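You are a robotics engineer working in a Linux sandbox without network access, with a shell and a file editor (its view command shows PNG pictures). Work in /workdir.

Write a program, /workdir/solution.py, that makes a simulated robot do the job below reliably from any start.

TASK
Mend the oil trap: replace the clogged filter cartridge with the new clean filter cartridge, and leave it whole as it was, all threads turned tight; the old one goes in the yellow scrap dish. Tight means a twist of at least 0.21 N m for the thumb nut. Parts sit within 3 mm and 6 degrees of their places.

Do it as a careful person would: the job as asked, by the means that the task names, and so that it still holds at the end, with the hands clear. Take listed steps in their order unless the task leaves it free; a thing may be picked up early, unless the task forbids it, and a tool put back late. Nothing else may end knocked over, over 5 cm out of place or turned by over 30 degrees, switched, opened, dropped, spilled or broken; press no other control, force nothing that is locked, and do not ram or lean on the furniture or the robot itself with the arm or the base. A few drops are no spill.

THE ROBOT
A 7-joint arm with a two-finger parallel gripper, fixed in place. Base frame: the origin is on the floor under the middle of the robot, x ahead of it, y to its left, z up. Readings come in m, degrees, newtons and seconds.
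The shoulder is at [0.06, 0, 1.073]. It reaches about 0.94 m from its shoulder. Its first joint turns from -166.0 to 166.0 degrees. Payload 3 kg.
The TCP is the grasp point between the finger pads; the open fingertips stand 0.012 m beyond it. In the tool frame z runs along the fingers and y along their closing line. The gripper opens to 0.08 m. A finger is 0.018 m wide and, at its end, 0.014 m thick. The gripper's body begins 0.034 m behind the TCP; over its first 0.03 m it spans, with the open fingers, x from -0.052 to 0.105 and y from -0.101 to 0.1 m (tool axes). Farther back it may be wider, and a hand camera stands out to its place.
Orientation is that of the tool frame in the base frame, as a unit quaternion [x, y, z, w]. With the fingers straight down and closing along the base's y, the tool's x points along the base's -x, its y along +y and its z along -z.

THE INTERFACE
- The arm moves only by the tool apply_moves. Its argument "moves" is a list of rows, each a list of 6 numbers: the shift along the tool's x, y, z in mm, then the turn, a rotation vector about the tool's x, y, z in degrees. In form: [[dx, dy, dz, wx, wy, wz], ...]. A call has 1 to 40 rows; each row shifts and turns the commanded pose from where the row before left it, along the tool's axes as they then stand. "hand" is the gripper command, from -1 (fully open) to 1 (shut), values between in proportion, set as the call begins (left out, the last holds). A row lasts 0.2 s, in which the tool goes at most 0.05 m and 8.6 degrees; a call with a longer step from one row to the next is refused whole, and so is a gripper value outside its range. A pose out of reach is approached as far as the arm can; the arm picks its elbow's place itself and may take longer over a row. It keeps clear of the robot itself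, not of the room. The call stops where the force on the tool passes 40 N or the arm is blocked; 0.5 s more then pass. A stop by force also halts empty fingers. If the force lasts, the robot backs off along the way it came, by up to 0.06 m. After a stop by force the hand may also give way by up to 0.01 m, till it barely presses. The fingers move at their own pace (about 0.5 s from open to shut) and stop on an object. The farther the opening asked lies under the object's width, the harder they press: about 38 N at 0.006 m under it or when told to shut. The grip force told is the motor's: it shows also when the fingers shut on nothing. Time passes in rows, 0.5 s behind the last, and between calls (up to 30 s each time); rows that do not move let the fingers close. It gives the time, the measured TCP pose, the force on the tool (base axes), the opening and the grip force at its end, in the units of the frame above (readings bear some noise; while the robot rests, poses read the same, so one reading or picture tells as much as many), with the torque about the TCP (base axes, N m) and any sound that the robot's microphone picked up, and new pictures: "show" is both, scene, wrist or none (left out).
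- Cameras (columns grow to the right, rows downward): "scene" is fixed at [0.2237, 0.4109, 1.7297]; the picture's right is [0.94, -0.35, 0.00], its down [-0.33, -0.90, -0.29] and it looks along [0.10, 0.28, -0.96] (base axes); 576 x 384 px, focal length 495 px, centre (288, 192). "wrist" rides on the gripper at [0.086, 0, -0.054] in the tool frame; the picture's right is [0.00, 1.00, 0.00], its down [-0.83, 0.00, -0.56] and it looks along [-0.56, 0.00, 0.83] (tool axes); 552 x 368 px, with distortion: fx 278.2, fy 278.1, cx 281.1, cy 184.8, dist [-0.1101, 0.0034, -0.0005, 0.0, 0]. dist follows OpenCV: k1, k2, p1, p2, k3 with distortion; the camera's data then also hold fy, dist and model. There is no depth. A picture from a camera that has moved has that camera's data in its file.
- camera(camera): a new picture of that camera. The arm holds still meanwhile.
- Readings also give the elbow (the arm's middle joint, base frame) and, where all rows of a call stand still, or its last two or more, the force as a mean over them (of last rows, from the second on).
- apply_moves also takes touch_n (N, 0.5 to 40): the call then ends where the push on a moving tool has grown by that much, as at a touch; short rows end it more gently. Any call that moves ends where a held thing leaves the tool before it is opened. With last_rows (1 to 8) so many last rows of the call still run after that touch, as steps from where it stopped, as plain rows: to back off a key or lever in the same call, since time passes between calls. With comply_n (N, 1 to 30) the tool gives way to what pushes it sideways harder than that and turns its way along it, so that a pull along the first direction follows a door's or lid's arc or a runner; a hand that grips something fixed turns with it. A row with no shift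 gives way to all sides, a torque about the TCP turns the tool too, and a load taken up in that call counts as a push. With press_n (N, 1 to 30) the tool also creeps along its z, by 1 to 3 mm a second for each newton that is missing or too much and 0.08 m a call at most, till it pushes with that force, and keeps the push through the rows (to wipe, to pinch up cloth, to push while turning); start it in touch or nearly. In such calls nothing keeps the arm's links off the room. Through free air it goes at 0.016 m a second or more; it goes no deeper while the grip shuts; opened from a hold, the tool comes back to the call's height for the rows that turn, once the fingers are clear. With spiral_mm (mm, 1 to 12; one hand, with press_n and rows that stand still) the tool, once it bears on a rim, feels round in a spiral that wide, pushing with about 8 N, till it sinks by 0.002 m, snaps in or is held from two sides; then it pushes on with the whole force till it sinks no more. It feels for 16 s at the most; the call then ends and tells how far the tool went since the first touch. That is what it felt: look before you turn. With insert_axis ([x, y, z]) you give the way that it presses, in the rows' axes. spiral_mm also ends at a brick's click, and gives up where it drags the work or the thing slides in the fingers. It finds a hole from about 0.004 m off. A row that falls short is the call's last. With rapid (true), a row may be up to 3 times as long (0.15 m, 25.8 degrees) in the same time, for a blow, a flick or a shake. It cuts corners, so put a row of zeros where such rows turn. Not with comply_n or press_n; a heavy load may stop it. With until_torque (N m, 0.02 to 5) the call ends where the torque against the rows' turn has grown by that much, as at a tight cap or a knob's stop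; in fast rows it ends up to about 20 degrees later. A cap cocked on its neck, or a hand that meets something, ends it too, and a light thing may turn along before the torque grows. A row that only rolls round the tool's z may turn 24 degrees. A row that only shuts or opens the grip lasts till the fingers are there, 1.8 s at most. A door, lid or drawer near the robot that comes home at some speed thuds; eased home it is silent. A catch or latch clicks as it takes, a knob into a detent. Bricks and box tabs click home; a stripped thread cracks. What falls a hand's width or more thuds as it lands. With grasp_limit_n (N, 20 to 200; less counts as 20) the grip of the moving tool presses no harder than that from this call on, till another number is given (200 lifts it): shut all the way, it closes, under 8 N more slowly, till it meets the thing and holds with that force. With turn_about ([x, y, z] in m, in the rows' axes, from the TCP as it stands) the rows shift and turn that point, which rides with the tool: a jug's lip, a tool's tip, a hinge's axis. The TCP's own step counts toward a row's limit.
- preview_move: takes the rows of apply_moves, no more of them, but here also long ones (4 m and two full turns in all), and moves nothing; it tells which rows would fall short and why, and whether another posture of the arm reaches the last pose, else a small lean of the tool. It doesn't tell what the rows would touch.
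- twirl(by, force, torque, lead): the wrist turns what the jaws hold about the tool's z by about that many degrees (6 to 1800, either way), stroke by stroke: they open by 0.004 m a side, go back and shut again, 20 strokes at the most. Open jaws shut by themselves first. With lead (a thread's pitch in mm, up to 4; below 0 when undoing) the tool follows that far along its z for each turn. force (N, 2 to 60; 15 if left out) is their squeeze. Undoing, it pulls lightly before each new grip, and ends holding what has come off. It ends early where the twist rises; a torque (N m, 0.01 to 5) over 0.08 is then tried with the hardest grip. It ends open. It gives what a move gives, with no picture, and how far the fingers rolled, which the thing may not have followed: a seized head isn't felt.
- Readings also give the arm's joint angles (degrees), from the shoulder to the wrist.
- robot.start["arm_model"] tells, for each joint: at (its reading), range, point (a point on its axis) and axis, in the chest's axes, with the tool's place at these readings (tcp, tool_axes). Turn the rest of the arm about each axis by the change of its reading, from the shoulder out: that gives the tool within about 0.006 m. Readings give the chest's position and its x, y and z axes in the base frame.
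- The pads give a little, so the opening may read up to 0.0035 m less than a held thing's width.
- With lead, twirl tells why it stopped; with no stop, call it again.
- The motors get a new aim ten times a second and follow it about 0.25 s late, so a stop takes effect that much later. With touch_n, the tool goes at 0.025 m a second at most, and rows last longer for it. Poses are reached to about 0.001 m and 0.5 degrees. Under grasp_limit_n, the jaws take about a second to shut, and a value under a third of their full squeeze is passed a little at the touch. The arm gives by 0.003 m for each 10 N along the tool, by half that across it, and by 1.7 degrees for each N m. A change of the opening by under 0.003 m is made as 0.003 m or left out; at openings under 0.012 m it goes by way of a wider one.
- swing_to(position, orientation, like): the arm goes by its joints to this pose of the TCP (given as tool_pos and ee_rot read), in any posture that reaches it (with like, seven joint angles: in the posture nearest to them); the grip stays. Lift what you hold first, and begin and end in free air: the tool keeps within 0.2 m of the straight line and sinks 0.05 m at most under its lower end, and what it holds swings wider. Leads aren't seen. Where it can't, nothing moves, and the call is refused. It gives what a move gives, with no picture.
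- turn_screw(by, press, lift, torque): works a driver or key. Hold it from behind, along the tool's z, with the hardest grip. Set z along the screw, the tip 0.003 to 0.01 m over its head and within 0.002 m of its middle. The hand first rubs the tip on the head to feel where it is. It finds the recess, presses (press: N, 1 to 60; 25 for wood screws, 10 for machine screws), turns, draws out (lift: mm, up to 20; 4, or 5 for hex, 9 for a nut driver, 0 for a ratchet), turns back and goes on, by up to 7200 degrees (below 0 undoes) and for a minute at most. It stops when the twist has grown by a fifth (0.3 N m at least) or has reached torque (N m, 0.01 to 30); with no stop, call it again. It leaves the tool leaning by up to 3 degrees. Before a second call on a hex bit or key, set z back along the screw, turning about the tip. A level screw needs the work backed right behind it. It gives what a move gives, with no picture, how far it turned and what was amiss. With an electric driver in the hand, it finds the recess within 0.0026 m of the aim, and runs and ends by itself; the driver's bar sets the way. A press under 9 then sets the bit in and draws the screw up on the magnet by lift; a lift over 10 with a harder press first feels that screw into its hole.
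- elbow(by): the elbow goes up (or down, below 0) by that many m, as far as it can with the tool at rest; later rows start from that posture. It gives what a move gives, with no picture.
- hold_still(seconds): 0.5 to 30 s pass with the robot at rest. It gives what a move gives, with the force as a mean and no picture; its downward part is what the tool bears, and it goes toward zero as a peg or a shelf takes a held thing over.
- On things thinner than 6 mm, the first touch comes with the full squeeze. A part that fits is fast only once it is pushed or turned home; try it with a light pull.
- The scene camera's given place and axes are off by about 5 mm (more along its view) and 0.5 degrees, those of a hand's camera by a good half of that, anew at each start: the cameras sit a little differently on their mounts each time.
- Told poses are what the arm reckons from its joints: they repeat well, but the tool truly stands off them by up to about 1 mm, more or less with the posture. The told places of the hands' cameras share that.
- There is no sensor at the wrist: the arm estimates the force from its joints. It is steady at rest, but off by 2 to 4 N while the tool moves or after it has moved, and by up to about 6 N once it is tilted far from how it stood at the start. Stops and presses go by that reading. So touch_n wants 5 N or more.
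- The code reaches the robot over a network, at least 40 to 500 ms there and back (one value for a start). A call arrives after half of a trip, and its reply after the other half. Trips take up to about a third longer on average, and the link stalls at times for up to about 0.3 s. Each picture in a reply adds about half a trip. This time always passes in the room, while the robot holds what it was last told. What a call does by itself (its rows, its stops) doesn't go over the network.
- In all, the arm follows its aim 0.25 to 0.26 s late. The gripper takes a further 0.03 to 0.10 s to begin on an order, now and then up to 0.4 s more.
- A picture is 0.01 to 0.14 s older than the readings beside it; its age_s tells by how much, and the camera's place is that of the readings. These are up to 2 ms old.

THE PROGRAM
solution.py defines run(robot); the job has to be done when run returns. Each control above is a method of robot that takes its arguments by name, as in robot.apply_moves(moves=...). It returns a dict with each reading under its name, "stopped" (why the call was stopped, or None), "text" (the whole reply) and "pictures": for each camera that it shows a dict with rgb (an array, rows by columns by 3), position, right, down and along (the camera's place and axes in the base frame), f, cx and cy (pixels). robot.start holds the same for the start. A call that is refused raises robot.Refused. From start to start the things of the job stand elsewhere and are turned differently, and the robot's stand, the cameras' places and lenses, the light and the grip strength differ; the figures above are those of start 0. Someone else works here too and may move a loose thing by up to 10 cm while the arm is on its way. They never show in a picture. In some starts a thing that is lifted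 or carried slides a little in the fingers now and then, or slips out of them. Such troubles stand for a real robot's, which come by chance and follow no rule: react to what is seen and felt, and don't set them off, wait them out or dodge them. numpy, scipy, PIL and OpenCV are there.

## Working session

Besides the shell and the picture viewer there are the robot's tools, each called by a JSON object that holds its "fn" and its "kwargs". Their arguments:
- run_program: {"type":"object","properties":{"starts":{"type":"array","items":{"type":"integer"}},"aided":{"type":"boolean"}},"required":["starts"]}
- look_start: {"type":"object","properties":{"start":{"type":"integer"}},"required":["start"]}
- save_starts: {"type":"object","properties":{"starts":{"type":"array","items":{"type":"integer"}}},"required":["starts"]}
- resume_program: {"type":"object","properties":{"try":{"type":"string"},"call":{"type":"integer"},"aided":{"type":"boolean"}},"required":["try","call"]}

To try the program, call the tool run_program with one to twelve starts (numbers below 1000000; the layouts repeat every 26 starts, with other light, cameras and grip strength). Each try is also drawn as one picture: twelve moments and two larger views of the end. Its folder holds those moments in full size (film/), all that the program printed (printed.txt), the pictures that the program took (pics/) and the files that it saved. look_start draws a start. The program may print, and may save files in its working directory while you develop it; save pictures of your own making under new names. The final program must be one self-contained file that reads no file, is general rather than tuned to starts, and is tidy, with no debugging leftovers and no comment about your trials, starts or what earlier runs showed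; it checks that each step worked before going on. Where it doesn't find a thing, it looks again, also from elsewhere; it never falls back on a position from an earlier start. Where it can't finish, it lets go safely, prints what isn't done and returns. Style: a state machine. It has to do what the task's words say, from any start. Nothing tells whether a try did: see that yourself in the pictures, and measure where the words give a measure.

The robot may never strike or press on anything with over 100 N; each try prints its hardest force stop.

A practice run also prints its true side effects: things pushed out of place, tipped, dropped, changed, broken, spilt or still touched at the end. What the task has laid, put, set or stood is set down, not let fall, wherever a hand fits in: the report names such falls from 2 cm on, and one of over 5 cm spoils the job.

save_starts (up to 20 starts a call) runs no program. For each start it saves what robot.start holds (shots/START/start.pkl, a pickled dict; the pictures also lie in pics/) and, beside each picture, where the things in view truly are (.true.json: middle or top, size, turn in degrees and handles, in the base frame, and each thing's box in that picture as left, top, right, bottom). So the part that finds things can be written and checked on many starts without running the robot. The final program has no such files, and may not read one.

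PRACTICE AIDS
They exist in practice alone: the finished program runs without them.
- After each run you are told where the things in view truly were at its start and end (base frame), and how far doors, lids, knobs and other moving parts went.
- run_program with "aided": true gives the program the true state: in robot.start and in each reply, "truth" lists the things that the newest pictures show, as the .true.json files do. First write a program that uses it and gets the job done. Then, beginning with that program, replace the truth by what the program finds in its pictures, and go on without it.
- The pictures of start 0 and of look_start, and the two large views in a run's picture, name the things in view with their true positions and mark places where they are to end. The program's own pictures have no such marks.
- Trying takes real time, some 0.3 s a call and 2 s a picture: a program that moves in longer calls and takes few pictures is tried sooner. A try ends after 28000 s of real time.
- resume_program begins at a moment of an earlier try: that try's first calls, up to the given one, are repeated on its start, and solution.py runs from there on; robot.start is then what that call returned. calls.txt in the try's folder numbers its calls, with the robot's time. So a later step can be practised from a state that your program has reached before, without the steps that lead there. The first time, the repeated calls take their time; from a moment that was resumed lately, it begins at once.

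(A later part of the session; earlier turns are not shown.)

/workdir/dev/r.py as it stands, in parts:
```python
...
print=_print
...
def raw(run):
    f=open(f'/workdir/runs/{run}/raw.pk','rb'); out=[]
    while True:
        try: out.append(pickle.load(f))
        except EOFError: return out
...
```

```bash
cd /workdir && W=420 dev/lg 076_start505 10 31 all; echo; W=220 dev/lg 061_start349 11 22 all; python3 - <<'E'
exec(open('/workdir/dev/r.py').read())
for r in raw('076_start505'):
    if 14<=r[0]<=19: print(r[0],r[1],str(r[-1])[:900] if r[1]!='camera' else '')
E
```

```text
[10 24] spot oil trap 1.00 [0.38, 1.0] err [ 1.7 1.5 -1.8] dyaw -0.0
[11 28] . apply 15 [ 1.1 -3.3 0.1 -0.1 0.1 -115. ] {} -> [458.3 557.5 899.7] F [1.2, 0.5, -0.6] w 0.08
[12 28] spot oil trap 0.92 [0.92, 0.92] err [-1.5 1.4 -2.2] dyaw -0.1
[12 28] calibrate True [2.21, 0.66, -1.27, -0.01, 0.01, -0.54] err [-0. 0.3 -0.5] dyaw 0.5
[12 28] ===== READY_CARTRIDGE
[13 31] !! TRUE clean cartridge at rest [-0.9 -2.6 8. 0. ] [0.708, 0.581, 0.753] 0 -162.0
[13 31] . apply 1 [0. 0. 0. 0. 0. 0.] {'hand': -0.3, gl: 200} -> [458.5 557.7 900. ] F [1.4, 0.4, -0.3] w 0.0519
[14 34] . apply 10 [196.2 120.3 85.3 -10.9 40. 30.1] {} -> [708.5 583.8 883. ] F [0.4, 1.6, -0.3] w 0.0519
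[15 34] spot clean cartridge 1.40 [1.4] err [-0.8 -0.2 -8. ]
[16 35] . apply 1 [-1.7 2.3 -1.4 -0. 0.1 -0.1] {} -> [706.8 581. 883. ] F [0.7, 1.3, -0.5] w 0.0519
[17 40] . apply 26 [-78.3 0.1 93.6 0. 0. -0. ] {'touch_n': 11} -> [708.4 580.5 787.6] F [1.3, 0.7, -0.8] w 0.0519 ['the forearm leant on something, up to 17 N', 'stopped in row 22: the arm was blocked; the commanded pose is now the measured one']
[17 40] PRINT Trying to stand the clean cartridge within reach: something is in the way of the hand.
[17 40] ===== RECOVER
[18 45] . apply 21 [ 61.1 0. -73.2 0. 0. 0. ] {'touch_n': 22} -> [708.9 580.3 885. ] F [1.3, 0.0, -0.2] w 0.0519
[18 45] ===== READY_CARTRIDGE
[19 46] . apply 1 [0. 0. 0. 0. 0. 0.] {'hand': -0.3, gl: 200} -> [708.8 580.3 884.9] F [1.3, 0.2, 0.0] w 0.0519
[20 46] . apply 1 [-1.6 -0.8 -0. 0. 0.1 -0.1] {} -> [707.1 580.9 883.4] F [1.4, 0.1, 0.3] w 0.0519
[21 46] spot clean cartridge 1.34 [1.34] err [-2. 0.6 -8. ]
[22 48] . apply 1 [-0.7 -1. -0.6 0. 0. 0. ] {} -> [705.6 582.3 883.4] F [1.3, 0.1, 0.4] w 0.0519
[23 52] . apply 26 [-78.6 0.4 93.7 0. 0. 0. ] {'touch_n': 11} -> [709.8 580.8 789.6] F [1.4, 0.0, 0.9] w 0.0519 ['the forearm leant on something, up to 26 N', 'stopped in row 23: the arm was blocked (forearm on something outside); the commanded pose is now the measured one']
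[23 52] PRINT Trying to stand the clean cartridge within reach: something is in the way of the hand.
[23 52] ===== RECOVER
[24 57] . apply 20 [ 60.3 -0.1 -71.4 0. 0. -0. ] {'touch_n': 22} -> [708.7 581.5 883.6] F [0.3, 1.1, -0.9] w 0.0519 ['the forearm leant on something, up to 13 N']
[24 57] ===== READY_CARTRIDGE
[25 58] . apply 1 [0. 0. 0. 0. 0. 0.] {'hand': -0.3, gl: 200} -> [708.7 581.5 883.3] F [0.4, 1.1, -1.0] w 0.0519
[26 59] . apply 1 [-2.5 -1.4 -1.7 -0. -0.2 -0.2] {} -> [706.1 582.1 883.2] F [1.0, 1.0, -1.3] w 0.0519
[27 59] spot clean cartridge 1.43 [1.43] err [-0.5 0.1 -8. ]
[28 60] . apply 1 [ 0.9 1.1 0.8 0. -0.1 -0.1] {} -> [707. 581.3 883.1] F [0.5, 0.9, -0.8] w 0.0519
[29 65] . apply 26 [-78.4 0.3 93.6 -0. -0.1 -0.1] {'touch_n': 11} -> [711.8 580.6 787.1] F [-0.4, 2.0, -1.1] w 0.0519 ['the forearm leant on something, up to 25 N', 'stopped in row 23: the arm was blocked; the commanded pose is now the measured one']
[29 65] PRINT Trying to stand the clean cartridge within reach: something is in the way of the hand.
[29 65] ===== RECOVER
[30 70] . apply 21 [ 62.4 -0.4 -73.1 -0. 0. 0. ] {'touch_n': 22} -> [709.6 580.5 884.3] F [1.1, 1.0, -0.2] w 0.0519 ['the forearm leant on something, up to 8 N']
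[30 70] ===== READY_CARTRIDGE
[31 71] . apply 1 [0. 0. 0. 0. 0. 0.] {'hand': -0.3, gl: 200} -> [709.5 580.6 884.1] F [1.1, 1.0, -0.2] w 0.0519

[11 31] spot oil trap 0.86 [0.86, 0.86] err [ 0.4 -1.6 -3.1] dyaw 0.2
[11 31] calibrate True [-0.47, -0.02, -2.78, -0.2, -0.23, -0.04] err [ 0.1 0. -0.5] dyaw 0.3
[11 31] ===== READY_CARTRIDGE
[12 34] . apply 1 [0. 0. 0. 0. 0. 0.] {'hand': -0.3, gl: 200} -> [455.9 556.7 900.2] F [0.2, 1.0, -2.0] w 0.0519
[13 40] . apply 26 [ 134. -104.5 0. 44. -29.9 165. ] {} -> [707.2 578.6 882.5] F [-2.5, 1.6, -2.1] w 0.0519
[14 40] spot clean cartridge 1.20 [1.2] err [ 0.4 0. -0. ]
[15 42] . apply 1 [-1.9 0.1 1.1 -0. 0. -0.2] {} -> [708.7 580.6 882.7] F [-1.7, 1.3, -2.0] w 0.0519
[16 47] . apply 24 [56.7 0.2 98.5 0.1 -0. 0.1] {'touch_n': 11} -> [708.2 580.3 767.8] F [-0.8, 0.3, -1.7] w 0.0519
[18 49] . apply 1 [0. 0. 0. 0. 0. 0.] {'hand': 1.0, gl: 25} -> [708.4 580.1 767.9] F [-0.9, 0.3, -1.8] w 0.0374
[18 49] clasp clean cartridge w 0.0374 err [ 1.5 0.9 -0. ] tilt 0.0/1 tool-err [-1.3 -0.8 0.8] local [18.1 -0. 35.6]
[19 57] . apply 13 [ 30. 94.1 -178.2 -25.4 0.1 -43.9] {} -> [589.5 483. 907.2] F [-1.5, 0.0, -1.5] w 0.0374
[20 57] see_held clean cartridge None [1.11, 1.19, 1.18] err [-0.5 1.4 0.1] tilt 1.0/1 tool-err [-1.3 0.1 0.7] local [17.9 0.4 34.8]
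[21 59] . apply 1 [-0.7 -0.6 0.4 0.1 0.9 -0. ] {} -> [590.5 484.1 907.3] F [-2.4, -0.2, -2.0] w 0.0374
[22 66] . apply 36 [ 72.7 0.1 130.3 -0.1 -0.1 -0. ] {'touch_n': 7} -> [590.4 483.8 767.8] F [-1.5, -1.0, -1.9] w 0.0374 ["stopped in row 34: the force on the tool changed by as much as was asked; the commanded pose now l
[22 66] lower clean cartridge above 0.6 err [-0.4 0.9 0.6] tilt 0.2/1 tool-err [-1.2 0.1 -0.1] local [17.9 0.4 34.8]
14 apply_moves {'stopped': None, 'text': "time_s: 34.0\ntool_pos: [0.7085, 0.5838, 0.883]\nee_rot: [0.93, 0.138, 0.337, -0.051]\nwrist_force: [0.4, 1.6, -0.3]\nmoment: [-0.14, 0.16, -0.06]\nwidth: 0.0519\ngrip_force: 0.0\njoint angles: [38.2, 63.0, 7.4, 58.8, -48.2, 28.3, -120.2]\nelbow: [0.304, 0.2062, 1.144]\njoints allow a turn about the tool's z of: [280.0, -90.0]\nchest position: [0.0001, 0.0, 1.0729]\nchest axes: [[1.0, 0.0, 0.0], [0.0, 1.0, 0.0], [0.0, 0.0, 1.0]]", 'time_s': 34.0, 'tool_pos': [0.7085, 0.5838, 0.883], 'ee_rot': [0.93, 0.138, 0.337, -0.051], 'wrist_force': [0.4, 1.6, -0.3], 'moment': [-0.14, 0.16, -0.06], 'width': 0.0519, 'grip_force': 0.0, 'joint angles': [38.2, 63.0, 7.4, 58.8, -48.2, 28.3, -120.2], 'elbow': [0.304, 0.2062, 1.144], "joints allow a turn about the tool's z of": [280.0, -90.0], 'chest position': [0.0001, 0.0, 1.0729], 'chest axes': [[1.0, 0.0, 0.0], [0.0, 1.0, 0.0]
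15 camera 
16 apply_moves {'stopped': None, 'text': "time_s: 35.0\ntool_pos: [0.7068, 0.581, 0.883]\nee_rot: [0.929, 0.138, 0.338, -0.05]\nwrist_force: [0.7, 1.3, -0.5]\nmoment: [-0.01, 0.15, -0.01]\nwidth: 0.0519\ngrip_force: 0.1\njoint angles: [38.2, 62.1, 7.0, 60.4, -48.7, 27.6, -119.5]\nelbow: [0.303, 0.2041, 1.148]\njoints allow a turn about the tool's z of: [280.0, -90.0]\nchest position: [0.0001, 0.0, 1.0729]\nchest axes: [[1.0, 0.0, 0.0], [0.0, 1.0, 0.0], [0.0, 0.0, 1.0]]", 'time_s': 35.0, 'tool_pos': [0.7068, 0.581, 0.883], 'ee_rot': [0.929, 0.138, 0.338, -0.05], 'wrist_force': [0.7, 1.3, -0.5], 'moment': [-0.01, 0.15, -0.01], 'width': 0.0519, 'grip_force': 0.1, 'joint angles': [38.2, 62.1, 7.0, 60.4, -48.7, 27.6, -119.5], 'elbow': [0.303, 0.2041, 1.148], "joints allow a turn about the tool's z of": [280.0, -90.0], 'chest position': [0.0001, 0.0, 1.0729], 'chest axes': [[1.0, 0.0, 0.0], [0.0, 1.0, 0.0], 
17 apply_moves {'stopped': 'stopped in row 22: the arm was blocked; the commanded pose is now the measured one', 'text': "time_s: 39.9\ntool_pos: [0.7084, 0.5805, 0.7876]\nee_rot: [0.93, 0.138, 0.337, -0.05]\nwrist_force: [1.3, 0.7, -0.8]\nmoment: [-0.02, 0.06, 0.08]\nwidth: 0.0519\ngrip_force: 0.1\njoint angles: [39.6, 75.5, 4.6, 49.5, -49.4, 24.8, -117.5]\nelbow: [0.3081, 0.2129, 1.072]\njoints allow a turn about the tool's z of: [270.0, -90.0]\nthe forearm leant on something, up to 17 N\nchest position: [0.0001, -0.0001, 1.0729]\nchest axes: [[1.0, 0.0, 0.0], [0.0, 1.0, 0.0001], [0.0, -0.0001, 1.0]]\nstops so far: 1\nstopped in row 22: the arm was blocked; the commanded pose is now the measured one", 'time_s': 39.9, 'tool_pos': [0.7084, 0.5805, 0.7876], 'ee_rot': [0.93, 0.138, 0.337, -0.05], 'wrist_force': [1.3, 0.7, -0.8], 'moment': [-0.02, 0.06, 0.08], 'width':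 0.0519, 'grip_force': 0.1, 'joint an
18 apply_moves {'stopped': None, 'text': "time_s: 44.7\ntool_pos: [0.7089, 0.5803, 0.885]\nee_rot: [0.93, 0.137, 0.338, -0.05]\nwrist_force: [1.3, 0.0, -0.2]\nmoment: [0.03, 0.2, -0.09]\nwidth: 0.0519\ngrip_force: 0.1\njoint angles: [38.0, 62.2, 7.2, 60.0, -48.4, 27.9, -120.0]\nelbow: [0.304, 0.204, 1.1481]\njoints allow a turn about the tool's z of: [280.0, -90.0]\nchest position: [0.0001, 0.0, 1.0729]\nchest axes: [[1.0, 0.0, 0.0], [0.0, 1.0, 0.0], [0.0, 0.0, 1.0]]\nstops so far: 1", 'time_s': 44.7, 'tool_pos': [0.7089, 0.5803, 0.885], 'ee_rot': [0.93, 0.137, 0.338, -0.05], 'wrist_force': [1.3, 0.0, -0.2], 'moment': [0.03, 0.2, -0.09], 'width': 0.0519, 'grip_force': 0.1, 'joint angles': [38.0, 62.2, 7.2, 60.0, -48.4, 27.9, -120.0], 'elbow': [0.304, 0.204, 1.1481], "joints allow a turn about the tool's z of": [280.0, -90.0], 'chest position': [0.0001, 0.0, 1.0729], 'chest axes': [[1.0, 0.0, 0.0], [0.0
19 apply_moves {'stopped': None, 'text': "time_s: 45.6\ntool_pos: [0.7088, 0.5803, 0.8849]\nee_rot: [0.929, 0.138, 0.338, -0.05]\nwrist_force: [1.3, 0.2, 0.0]\nmean force: [1.29, 0.15, -0.14]\nmoment: [0.02, 0.21, -0.1]\nwidth: 0.0519\ngrip_force: 0.0\njoint angles: [38.0, 62.2, 7.2, 60.0, -48.4, 27.9, -120.0]\nelbow: [0.304, 0.204, 1.1481]\njoints allow a turn about the tool's z of: [280.0, -90.0]\nchest position: [0.0001, 0.0, 1.0729]\nchest axes: [[1.0, 0.0, 0.0], [0.0, 1.0, 0.0], [0.0, 0.0, 1.0]]\nstops so far: 1", 'time_s': 45.6, 'tool_pos': [0.7088, 0.5803, 0.8849], 'ee_rot': [0.929, 0.138, 0.338, -0.05], 'wrist_force': [1.3, 0.2, 0.0], 'mean force': [1.29, 0.15, -0.14], 'moment': [0.02, 0.21, -0.1], 'width': 0.0519, 'grip_force': 0.0, 'joint angles': [38.0, 62.2, 7.2, 60.0, -48.4, 27.9, -120.0], 'elbow': [0.304, 0.204, 1.1481],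 "joints allow a turn about the tool's z of": [280.0, -90.0], 'chest 
```

```bash
cd /workdir && wc -l src/*.py && cat src/e_arm.py
```

```text
   219 src/a_geom.py
   145 src/b_parts.py
   171 src/c_view.py
   146 src/d_find.py
   182 src/e_arm.py
   419 src/f_bench.py
   262 src/g_eyes.py
   361 src/h_hand.py
   122 src/i_nuts.py
   248 src/j_job.py
  2275 total


# ------------------------------------------------------------------- the arm

SHOULDER = np.array([0.06, 0.0, 1.073])
UPPER_ARM, FOREARM = 0.327, 0.393
DOWN = np.diag([-1.0, 1.0, -1.0])
STILL = [0.0] * 6
ROW_UNITS = np.array([1000, 1000, 1000, 1, 1, 1])
FULL_OPENING = 0.08
ROLL_RANGE = (-90, 180)  # headings that the last joint can hold, counted from the arm's own bearing
# Postures: the tool's place (outward and up from the shoulder), and the angles of shoulder, elbow and wrist.
PLAIN = (0.52, 0.0), (-8, 128, 60)
FOLDED = (0.096, 0.332), (-60, 110, 130)


class Trouble(Exception):
    """A step did not work out."""


def tool_axes(heading, pitch=0.0):
    """The tool pointing down with its camera looking along a heading; pitch raises the camera."""
    return turn("z", heading) @ DOWN @ turn("y", pitch)


def azimuth(point):
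    return bearing(point - SHOULDER)


def radius(points):
    return length((points - SHOULDER)[..., :2])


def heading_of(tool):
    return bearing(tool[:3, 1]) - 90


def roll_of(tool):
    middle = np.mean(ROLL_RANGE)
    return middle + wrap(heading_of(tool) - azimuth(tool[:3, 3]) - middle)


def span_to(tool):
    """The way from the shoulder to the wrist, along the tool's axis and across it."""
    shoulder = carry(inverse(tool), SHOULDER)
    return np.array([-shoulder[2] - 0.207, length(shoulder[:2]) - 0.088])


def overreach(tool):
    """How far a pose of the tool lies beyond the stretched arm."""
    return length(span_to(tool)) - 0.712


def backbend(tool):
    """Degrees by which the hand is bent outward from the forearm."""
    span = length(span_to(tool))
    return np.degrees(np.arccos(min(1, (FOREARM ** 2 + span ** 2 - UPPER_ARM ** 2) / (2 * FOREARM * span)))) \
        - bearing(span_to(tool))


def drawn_in(tool):
    """The pose itself, or the next one toward the robot that is in reach."""
    return frame(-max(0, overreach(tool)) * 1.1 * turn("z", azimuth(tool[:3, 3]))[:, 0]) @ tool


def in_reach(tool):
    return overreach(tool) <= 0 and backbend(tool) < 12 and lean(tool) > 114 \
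        and ROLL_RANGE[0] <= roll_of(tool) <= ROLL_RANGE[1]


def row_between(pose, other):
    return (step_between(pose, other) * ROW_UNITS).tolist()


def rows_between(start, goal, step):
    """Rows along a straight line, turning the way round that the last joint allows."""
    begin, end = (azimuth(pose[:3, 3]) + roll_of(pose) for pose in (start, goal))
    end = begin + wrap(end - begin) if close_by(start, goal, np.inf, 20) else end
    tilt = turn("z", -begin) @ start[:3, :3]
    swing = Rotation.from_matrix(tilt.T @ turn("z", -end) @ goal[:3, :3]).as_rotvec(degrees=True)
    shift = (goal - start)[:3, 3]
    count = int(max(length(shift) / step, (abs(end - begin) + length(swing)) / 8)) + 1
    poses = [frame(start[:3, 3] + share * shift, turn("z", begin + share * (end - begin)) @ tilt)
             @ nudge(np.r_[0, 0, 0, share * swing]) for share in np.arange(1, count) / count]
    poses = [start, *(map(drawn_in, poses) if step > 0.01 else poses), goal]
    return [row_between(*pair) for pair in zip(poses, poses[1:])]


class Arm:
    """The moves of the arm and the gripper; aim is the commanded pose and pose the measured one."""

    def __init__(self, robot):
        self.robot = robot
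        self.note(robot.start)
        self.aim = self.pose
        self.cramped = False  # whether its posture has kept the arm from a pose

    def note(self, reading):
        self.reading = reading
        self.pose = frame(reading["tool_pos"], Rotation.from_quat(reading["ee_rot"]).as_matrix())
        self.width = reading["width"]
        last_joint = reading["joint angles"][-1]
        self.roll = wrap(roll_of(self.pose) + last_joint) - last_joint

    def send(self, rows, **options):
        """Runs the rows; tells whether none of them was stopped."""
        for first in range(0, len(rows), 40):
            self.note(self.robot.apply_moves(moves=rows[first:first + 40], **options))
            self.cramped |= "out of reach" in self.reading["text"]
            if self.reading["stopped"] or "press_n" in options:
                self.aim = self.pose
                return not self.reading["stopped"]
        for row in rows:
            self.aim = self.aim @ nudge(row / ROW_UNITS)
        return True

    def rows_through(self, poses, step):
        """Rows from the aim through the poses, with a pause at each corner."""
        rows = []
        for start, goal in zip([self.aim, *poses], poses):
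            rows += [STILL] * 2 * bool(rows) + rows_between(start, goal, step)
        return rows

    def trim(self):
        """The arm follows its aim with some play; in free air, half of the difference is taken for drift."""
        self.aim = blend(self.aim, self.pose, 0.5)

    def go(self, *poses, step=0.035):
        """Goes through free air."""
        free = self.send(self.rows_through(poses, step))
        if free and not close_by(self.pose, poses[-1], 0.0015, 1):
            self.aim = self.pose
            free = self.send(self.rows_through(poses[-1:], 0.01))
        if not free or not close_by(self.pose, poses[-1], 0.004, 3):
            self.aim = self.pose
            raise Trouble(f"the arm did not get where it was sent ({self.reading['stopped'] or 'out of reach'})")
        self.cramped = False
        self.trim()

    def swing(self, way, posture):
        """Goes by the joints into a posture that points along a bearing; tells whether there was a way."""
        (out, up), (shoulder, elbow, wrist) = posture
        roll = np.clip(roll_of(self.pose), 0, 90)
        axes = Rotation.from_matrix(turn("z", way + roll - heading_of(self.pose)) @ self.pose[:3, :3])
        try:
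            self.note(self.robot.swing_to(position=(SHOULDER + turn("z", way) @ (out, 0, up)).tolist(),
                                          orientation=axes.as_quat().tolist(),
                                          like=[way, shoulder, 0, elbow, 0, wrist, -roll]))
        except self.robot.Refused:
            return False
        self.aim = self.pose
        return True

    def straighten(self, way):
        """Swings the arm from a high pose into its plain posture, pointing along a bearing. Where the camera's
        mast bars the way, the arm folds up over its shoulder to get past it."""
        self.cramped = False
        if not self.swing(way, PLAIN) \
                and any(self.swing(azimuth(self.pose[:3, 3]) + aside, FOLDED) for aside in (0, 25, -25)):
            self.swing(way, PLAIN)

    def feel(self, goal, force=7, slow=0.0):
        """Goes until something is touched, the last stretch slowly; tells whether it was."""
        for _ in range(3):
            shift = (self.aim - goal)[:3, 3]
            near = frame(shift * min(1.0, slow / max(length(shift), 1e-9))) @ goal
            if not self.send(rows_between(self.aim, near, 0.005) + rows_between(near, goal, 0.002), touch_n=force):
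                return True
            if close_by(self.pose, goal, 0.006):
                self.trim()
                return False
            self.aim = self.pose
        return True

    def fingers(self, opening, squeeze=200, then=()):
        """Sets the opening, waits for the fingers, and then runs the rows."""
        return self.send([STILL, *then], hand=max(-1, 1 - 2 * opening / FULL_OPENING), grasp_limit_n=squeeze)

    def rolling(self, degrees, rise=0.0):
        """Rows that turn the tool about its own axis, anticlockwise from above, and raise it."""
        count = int(abs(degrees) / 24.001) + 1
        return [[0.0, 0.0, float(-rise * 1000 / count), 0.0, 0.0, float(-degrees / count)]] * count
```

```bash
cd /workdir && cat src/h_hand.py
```

```text
# -------------------------------------------------------------- the handling

CLEAR_HEIGHT = BOARD_TOP + 0.14  # what travels above this passes over everything on the board
LOOKOUT_HEIGHT = BOARD_TOP + 0.27
LOOKOUT_ROLLS = (0, 110, -80)
GUARD_FORCE, TOUCH_FORCE, RUBBING_FORCE, DRAGGING_FORCE = 11, 7, 10, 7
SPIRAL_RADIUS = 0.004
WIDTH_TOLERANCE, REST_TOLERANCE, HOME_TOLERANCE = 0.005, 0.005, 0.0025


class Handling:
    """Picks things up, sets them down and seats them; it looks before each of these and checks after it."""

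    def __init__(self, robot):
        self.arm, self.bench = Arm(robot), Bench()
        self.eyes = Eyes(robot, self.arm, self.bench)
        self.missing = None  # the thing that the last search has not found

    @property
    def held(self):
        return next((thing for thing in self.bench.things if thing.holder is self.arm), None)

    def grasps(self, thing):
        return abs(self.arm.width - thing.width_for(self.arm.pose)) < WIDTH_TOLERANCE

    def release(self, thing):
        self.arm.fingers(thing.opening_for(self.arm.pose))

    def check_hold(self):
        if self.held and not self.grasps(self.held):
            raise Trouble(f"the {self.held.name} has slipped out of the fingers")

    def hover(self, tool, height=CLEAR_HEIGHT):
        """The pose, raised where needed so that the hand and what it holds are above a height."""
        lowest = underside(hand_shape(FULL_OPENING), tool)
        if self.held:
            lowest = min(lowest, underside(self.held.shape, tool @ self.held.local))
        return raised(tool, max(0.0, height - lowest))

    def travel(self, goal):
        """Goes straight up until all is clear, and then to a pose that is just as clear."""
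        clear = self.hover(self.arm.aim)
        self.arm.go(*[clear] * (not close_by(clear, self.arm.aim)), goal)
        self.check_hold()

    def withdraw(self, height=CLEAR_HEIGHT):
        """Goes straight up with care, from wherever the hand has come to be."""
        self.arm.aim = self.arm.pose
        self.arm.feel(self.hover(self.arm.aim, height), 2 * GUARD_FORCE)

    def straighten(self, aside=0):
        """Brings the arm into its plain posture, well above the things, pointing at the board or aside of it."""
        self.withdraw(LOOKOUT_HEIGHT)
        if close_by(self.hover(self.arm.pose, LOOKOUT_HEIGHT), self.arm.pose, 0.03):
            toward = self.arm if self.bench.board.pose is None else self.bench.board
            self.arm.straighten(azimuth(toward.pose[:3, 3]) + aside)

    def descend(self, goal):
        """Moves over a pose, and comes down to it with care; the last stretch runs along the fingers' pads."""
        path = [goal]
        if abs(goal[2, 1]) > 0.1:
            path.insert(0, frame(0.025 * (UP - goal[2, 1] * goal[:3, 1])) @ goal)
        self.arm.go(raised(path[0], self.arm.aim[2, 3] - path[0][2, 3]))
        touched = any(self.arm.feel(pose, GUARD_FORCE) for pose in path)
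        self.check_hold()
        if touched and self.arm.cramped and lean(goal) < 170:
            self.bench.barred.append(goal)
        if touched:
            raise Trouble("something is in the way of the hand")

    def lookout(self, point, roll, height=LOOKOUT_HEIGHT):
        """A high pose of the tool from which the hand's camera sees all round a point."""
        axes = tool_axes(azimuth(point) + roll)
        return drawn_in(self.hover(frame(point + (height - BOARD_TOP - 0.09) / 2 * axes[:, 0], axes), height))

    def look_down(self, thing, point, roll):
        self.travel(self.lookout(point, roll))
        return self.eyes.spot(self.eyes.view(), thing, point, 0.15)

    def look_round(self, thing, point, reach, height):
        looks = []
        for roll in LOOKOUT_ROLLS:
            self.travel(self.lookout(point, roll, height))
            view = self.eyes.view()
            looks.append((view, self.eyes.blockers(view, thing)))
        return self.eyes.spot_tumbled(looks, thing, point, reach)

    def look_closely(self, thing):
        """Whether a tumbled thing plainly shows near where it is thought to be; if not, that is left as it was."""
        last = thing.pose
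        if self.look_round(thing, thing.middle, 0.05, CLEAR_HEIGHT + 0.01) < PLAIN_TO_SEE:
            thing.put(last)
        return thing.pose is not last

    def sight(self, thing, point, roll):
        """Whether a thing shows round a point. A doubtful sighting counts once another look bears it out."""
        if thing.tumbled:
            return self.look_round(thing, point, 0.16, LOOKOUT_HEIGHT) and self.look_closely(thing)
        support = self.look_down(thing, point, roll)
        if not support or support >= SURE and not thing.shape.glass:
            return bool(support)
        seen = thing.middle
        return self.look_down(thing, seen, 0 if roll else LOOKOUT_ROLLS[1]) and length(thing.middle - seen) < 0.01

    def seek(self, thing):
        """Looks for a thing from above, first where it was and then all over the board and round it."""
        last, self.missing = thing.pose, None
        views = [] if last is None else [(thing.middle, roll) for roll in LOOKOUT_ROLLS[:1 if thing.tumbled else 3]]
        tiles = carry(self.bench.board.pose, [(x, y, 0) for x in (0, 0.25, -0.25) for y in (-0.11, 0.08)])
        for point, roll in views + [(point, 0) for point in tiles]:
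            if self.sight(thing, point, roll):
                return
            thing.put(last)
        self.missing = thing
        raise Trouble(f"the {thing.name} is not to be found")

    def look_again(self, thing):
        """Sees where a thing is that the hand has just moved."""
        if not (self.look_closely(thing) if thing.tumbled else self.eyes.spot(self.eyes.view(), thing)):
            self.seek(thing)

    def reach_round(self, thing, grips):
        """Brings the open fingers round a thing, with the first of the grips; follows it if it has been moved."""
        sighted = thing.holder or thing
        for attempt in range(4):
            grip, pose = next(iter(grips()), None), thing.pose
            if grip is None:
                raise Trouble(f"the hand cannot get at the {thing.name}")
            self.arm.fingers(thing.opening_for(grip))
            self.travel(drawn_in(self.hover(grip)))
            if not self.eyes.spot(self.eyes.view(), sighted):
                self.seek(sighted)
            elif close_by(thing.follow(grip, pose), grip):
                grip, pose = thing.follow(grip, pose), thing.pose
                self.descend(grip)
                if thing.holder is None and thing is not self.bench.trap and not thing.shape.glass:
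                    support, seen = self.eyes.match(self.eyes.view(), thing)
                    if support >= SURE:
                        thing.put(seen)
                    elif support < FOUND and attempt == 0:
                        continue
                if close_by(thing.follow(grip, pose), grip, 0.005):
                    return
        raise Trouble(f"the {thing.name} does not stay where it is seen")

    def clasp(self, thing):
        """Shuts the fingers on a thing, which that brings between their middles."""
        self.arm.fingers(0, thing.squeeze)
        if not self.grasps(thing):
            self.release(thing)
            raise Trouble(f"the fingers have missed the {thing.name}")
        thing.put(thing.pose, self.arm)
        thing.local[1, 3] -= carry(thing.local, thing.shape.middle)[1]
        if not thing.awry:
            thing.fallen_at = None

    def pick(self, thing, grips=None):
        """Takes a thing up, unless it is in the hand already; a part is drawn off the trap with care."""
        if self.held is thing:
            return
        mounted = thing.holder is self.bench.trap
        self.reach_round(thing, grips or (lambda: self.bench.grips(thing)))
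        self.clasp(thing)
        if mounted and self.arm.feel(raised(self.arm.aim, 0.03), GUARD_FORCE + 2):
            raise Trouble(f"the {thing.name} does not come off")

    def line_up(self, thing, goals, target=None):
        """Carries a held thing over the first of the goals that it can be brought to, and sees it and the target
        in one picture. Gives the goal and the tool's pose for it."""
        for _ in range(4):
            ways = ((goal, tool) for goal in goals()
                    for tool in self.bench.holds(thing, thing.local, goal, roll_of(self.arm.pose))[:1])
            goal, tool = next(ways, (None, None))
            if goal is None:
                raise Trouble(f"the {thing.name} cannot be brought to its place as it is held")
            self.travel(drawn_in(self.hover(tool)))
            goal = self.aim_anew(thing, goal, target)
            if goal is None:
                self.seek(target)
            elif close_by(self.bench.hold_like(thing, goal, tool), tool):
                return goal, self.bench.hold_like(thing, goal, tool)
        raise Trouble(f"the {thing.name} cannot be lined up with its place")

    def aim_anew(self, thing, goal, target):
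        """Sees how a thing is held, and gives the goal as the target now stands; None if that does not show."""
        view = self.eyes.view()
        self.eyes.see_held(view, thing)
        if target is None:
            return goal
        local = inverse(target.pose) @ goal
        return target.pose @ local if self.eyes.spot(view, target) else None

    def lower(self, thing, goal, tool):
        """Lowers a held thing until it touches, or clearly below the goal; gives how far above the goal it is."""
        self.arm.go(raised(tool, self.arm.aim[2, 3] - tool[2, 3]))
        self.arm.feel(raised(tool, -0.009), TOUCH_FORCE, slow=0.017)
        self.check_hold()
        return (thing.pose - goal)[2, 3]

    def let_go(self, thing, pose, holder=None):
        """Opens the fingers, rises, and sees that the thing has stayed behind."""
        in_hand, thing.outlined = thing.local, False
        self.release(thing)
        thing.put(pose, holder)
        self.travel(self.hover(self.arm.aim))
        if thing.tumbled:
            return self.look_again(thing)
        view = self.eyes.view()
        if holder is None and self.eyes.spot(view, thing) \
                or holder and self.eyes.spot(view, holder) and self.eyes.see_seated(view, thing):
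            return
        self.arm.fingers(0, thing.squeeze)
        if self.grasps(thing):
            thing.holder, thing.local = self.arm, in_hand
            raise Trouble(f"the {thing.name} has stuck to a finger")
        self.release(thing)
        self.seek(holder or thing)
        if holder and not self.eyes.see_seated(self.eyes.view(), thing):
            self.trace(thing)
            raise Trouble(f"the {thing.name} has not stayed in its place")

    def set_down(self, thing, goals, target=None):
        """Sets a held thing down at a goal; glass may touch early, having slid in the fingers unseen."""
        goal, tool = self.line_up(thing, goals, target)
        if not -REST_TOLERANCE < self.lower(thing, goal, tool) < REST_TOLERANCE + 0.015 * thing.shape.glass:
            self.bench.blocked.append((thing.shape, goal))
            raise Trouble(f"the {thing.name} does not come to rest at its place")
        self.let_go(thing, goal)

    def park(self, thing):
        self.set_down(thing, lambda: self.bench.parking(thing))

    def carry_trap(self, place):
        """Carries the whole trap by its bar straight to a place, just above the board."""
        arm, trap = self.arm, self.bench.trap
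        self.pick(trap, lambda: (grip for grip in self.bench.grips(trap)
                                 if in_reach(place @ inverse(trap.pose) @ grip)))
        tool = place @ inverse(trap.pose) @ arm.pose
        arm.send(arm.rows_through([raised(arm.aim, 0.013), raised(tool, 0.013)], 0.008))
        self.check_hold()
        arm.send(rows_between(arm.aim, raised(arm.aim, -0.013), 0.002))
        self.let_go(trap, upright(*trap.pose[:2, 3], place[2, 3], bearing(trap.pose[:3, 0])))

    def drag(self, thing):
        """Draws a thing that the fingers cannot get round into the open, pressing on it with one of their tips."""
        arm, start, way = self.arm, thing.pose, self.bench.way_out(thing)
        if way is None:
            raise Trouble(f"the hand cannot get at the {thing.name}")
        touch, place = way
        arm.fingers(FULL_OPENING)
        self.travel(drawn_in(self.hover(touch)))
        if self.eyes.spot(self.eyes.view(), thing) and close_by(thing.pose, start, 0.004, np.inf):
            touch = frame((thing.pose - start)[:3, 3]) @ touch
            self.descend(raised(touch, 0.008))
            if arm.feel(raised(touch, -0.005), TOUCH_FORCE, slow=0.013):
                arm.send(rows_between(arm.aim, frame((place - start)[:3, 3]) @ arm.aim, 0.004),
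                         press_n=DRAGGING_FORCE, insert_axis=(-touch[2, :3]).tolist())
                thing.put(place)
            self.withdraw()
        self.look_again(thing)

    def tip_over(self, thing):
        """Lays the bar flat that stands on its edge, with a finger against its top."""
        arm, start = self.arm, thing.pose
        first, last, place = self.bench.push_over(thing)
        arm.fingers(PUSH_OPENING)
        self.travel(drawn_in(self.hover(first)))
        if self.eyes.spot(self.eyes.view(), thing) and close_by(thing.pose, start, 0.004, 5):
            self.descend(first)
            arm.feel(last, TOUCH_FORCE, slow=PUSH_STROKE)
            thing.put(place)
            thing.fallen_at = start
            self.withdraw()
        self.look_again(thing)

    def shift(self, thing):
        """Moves a thing to a better place; a lying one is set right there if the grip allows it."""
        bench = self.bench
        if bench.push_over(thing):
            return self.tip_over(thing)
        if thing.holder is None and next(bench.grips(thing), None) is None:
            return self.drag(thing)
        self.pick(thing, lambda: bench.righting_grips(thing) or bench.grips(thing))
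        self.park(thing)

    def fetch(self, thing, goals):
        """Takes a thing with a grip that can bring it to one of the goals, if need be by way of free places."""
        def serves(held):
            balanced = thing.shape.round or abs(inverse(held)[0, 3]) < 0.02
            return balanced and any(self.bench.holds(thing, held, goal) for goal in goals())

        def grips():
            return (grip for grip in self.bench.grips(thing) if not thing.awry and serves(inverse(grip) @ thing.pose))

        for _ in range(5):
            if not thing.fallen and serves(thing.local) if self.held is thing else next(grips(), None) is not None:
                break
            self.shift(thing)
        self.pick(thing, grips)

    def trace(self, thing):
        """Finds a thing that has slipped out of the fingers: back on the trap, or lying about."""
        trap, last = self.bench.trap, thing.pose
        thing.put(upright(*thing.middle[:2], BOARD_TOP, bearing(last[:3, 0])))
        thing.fallen_at = None if thing is trap else thing.pose
        self.release(thing)
        self.travel(self.hover(self.arm.aim))
        if thing.seat is not None and length((trap.pose @ thing.seat - last)[:2, 3]) < 0.03:
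            view = self.eyes.view()
            if self.eyes.spot(view, trap) and self.eyes.see_fallen_in(view, thing):
                return
        self.seek(thing)

    def put_down_here(self, thing):
        """Lowers what the hand holds until something bears it, and lets go of it there."""
        depth = underside(thing.shape, thing.pose) - BOARD_TOP + 0.02
        if not self.arm.feel(raised(self.arm.aim, -depth), TOUCH_FORCE, slow=0.03):
            raise Trouble(f"nothing bears the {thing.name}")
        thing.put(thing.pose)
        self.release(thing)

    def rub_home(self, part, goal):
        """Presses a part that has met a rim, and rubs it round in a widening spiral; tells whether it sank home."""
        start, angles = self.arm.aim, np.arange(0, 1441, 36)
        home = min(goal[2, 3] + HOME_TOLERANCE, part.pose[2, 3] - 0.002)
        path = [frame(SPIRAL_RADIUS * angle / angles[-1] * turn("z", angle)[:, 0]) @ start for angle in angles]
        rows = [row_between(*pair) for pair in zip(path, path[1:])]
        for first in range(0, len(rows), 4):
            self.arm.send(rows[first:first + 4], press_n=RUBBING_FORCE, insert_axis=(-start[2, :3]).tolist())
            self.check_hold()
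            if part.pose[2, 3] < home:
                self.arm.send([STILL] * 2, press_n=RUBBING_FORCE / 2, insert_axis=(-start[2, :3]).tolist())
                return True
        return False

    def seat(self, part, entry, rest=0.0, push=0):
        """Puts a part on the trap. Above its seat, it first meets the trap at entry and comes to lie at rest."""
        trap = self.bench.trap

        def goals():
            return [raised(trap.pose @ part.seat, rest)]

        if part.holder is trap and not part.fallen:
            return
        self.fetch(part, goals)
        goal, tool = self.line_up(part, goals, trap)
        self.descend(raised(tool, entry - rest + 0.01))
        goal = self.aim_anew(part, goal, trap)
        if goal is None or not close_by(self.bench.hold_like(part, goal, tool), tool):
            raise Trouble(f"the {part.name} is no longer over its seat")
        height = self.lower(part, goal, self.bench.hold_like(part, goal, tool))
        if height < -REST_TOLERANCE or height > HOME_TOLERANCE and not self.rub_home(part, goal):
            self.withdraw()
            part.fallen_at = part.pose
            self.park(part)
            raise Trouble(f"the {part.name} has not gone home, and is to be gripped afresh")
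        if push:
            self.arm.feel(raised(self.arm.aim, -0.012), push - TOUCH_FORCE, slow=0.012)
        self.let_go(part, goal, trap)
```

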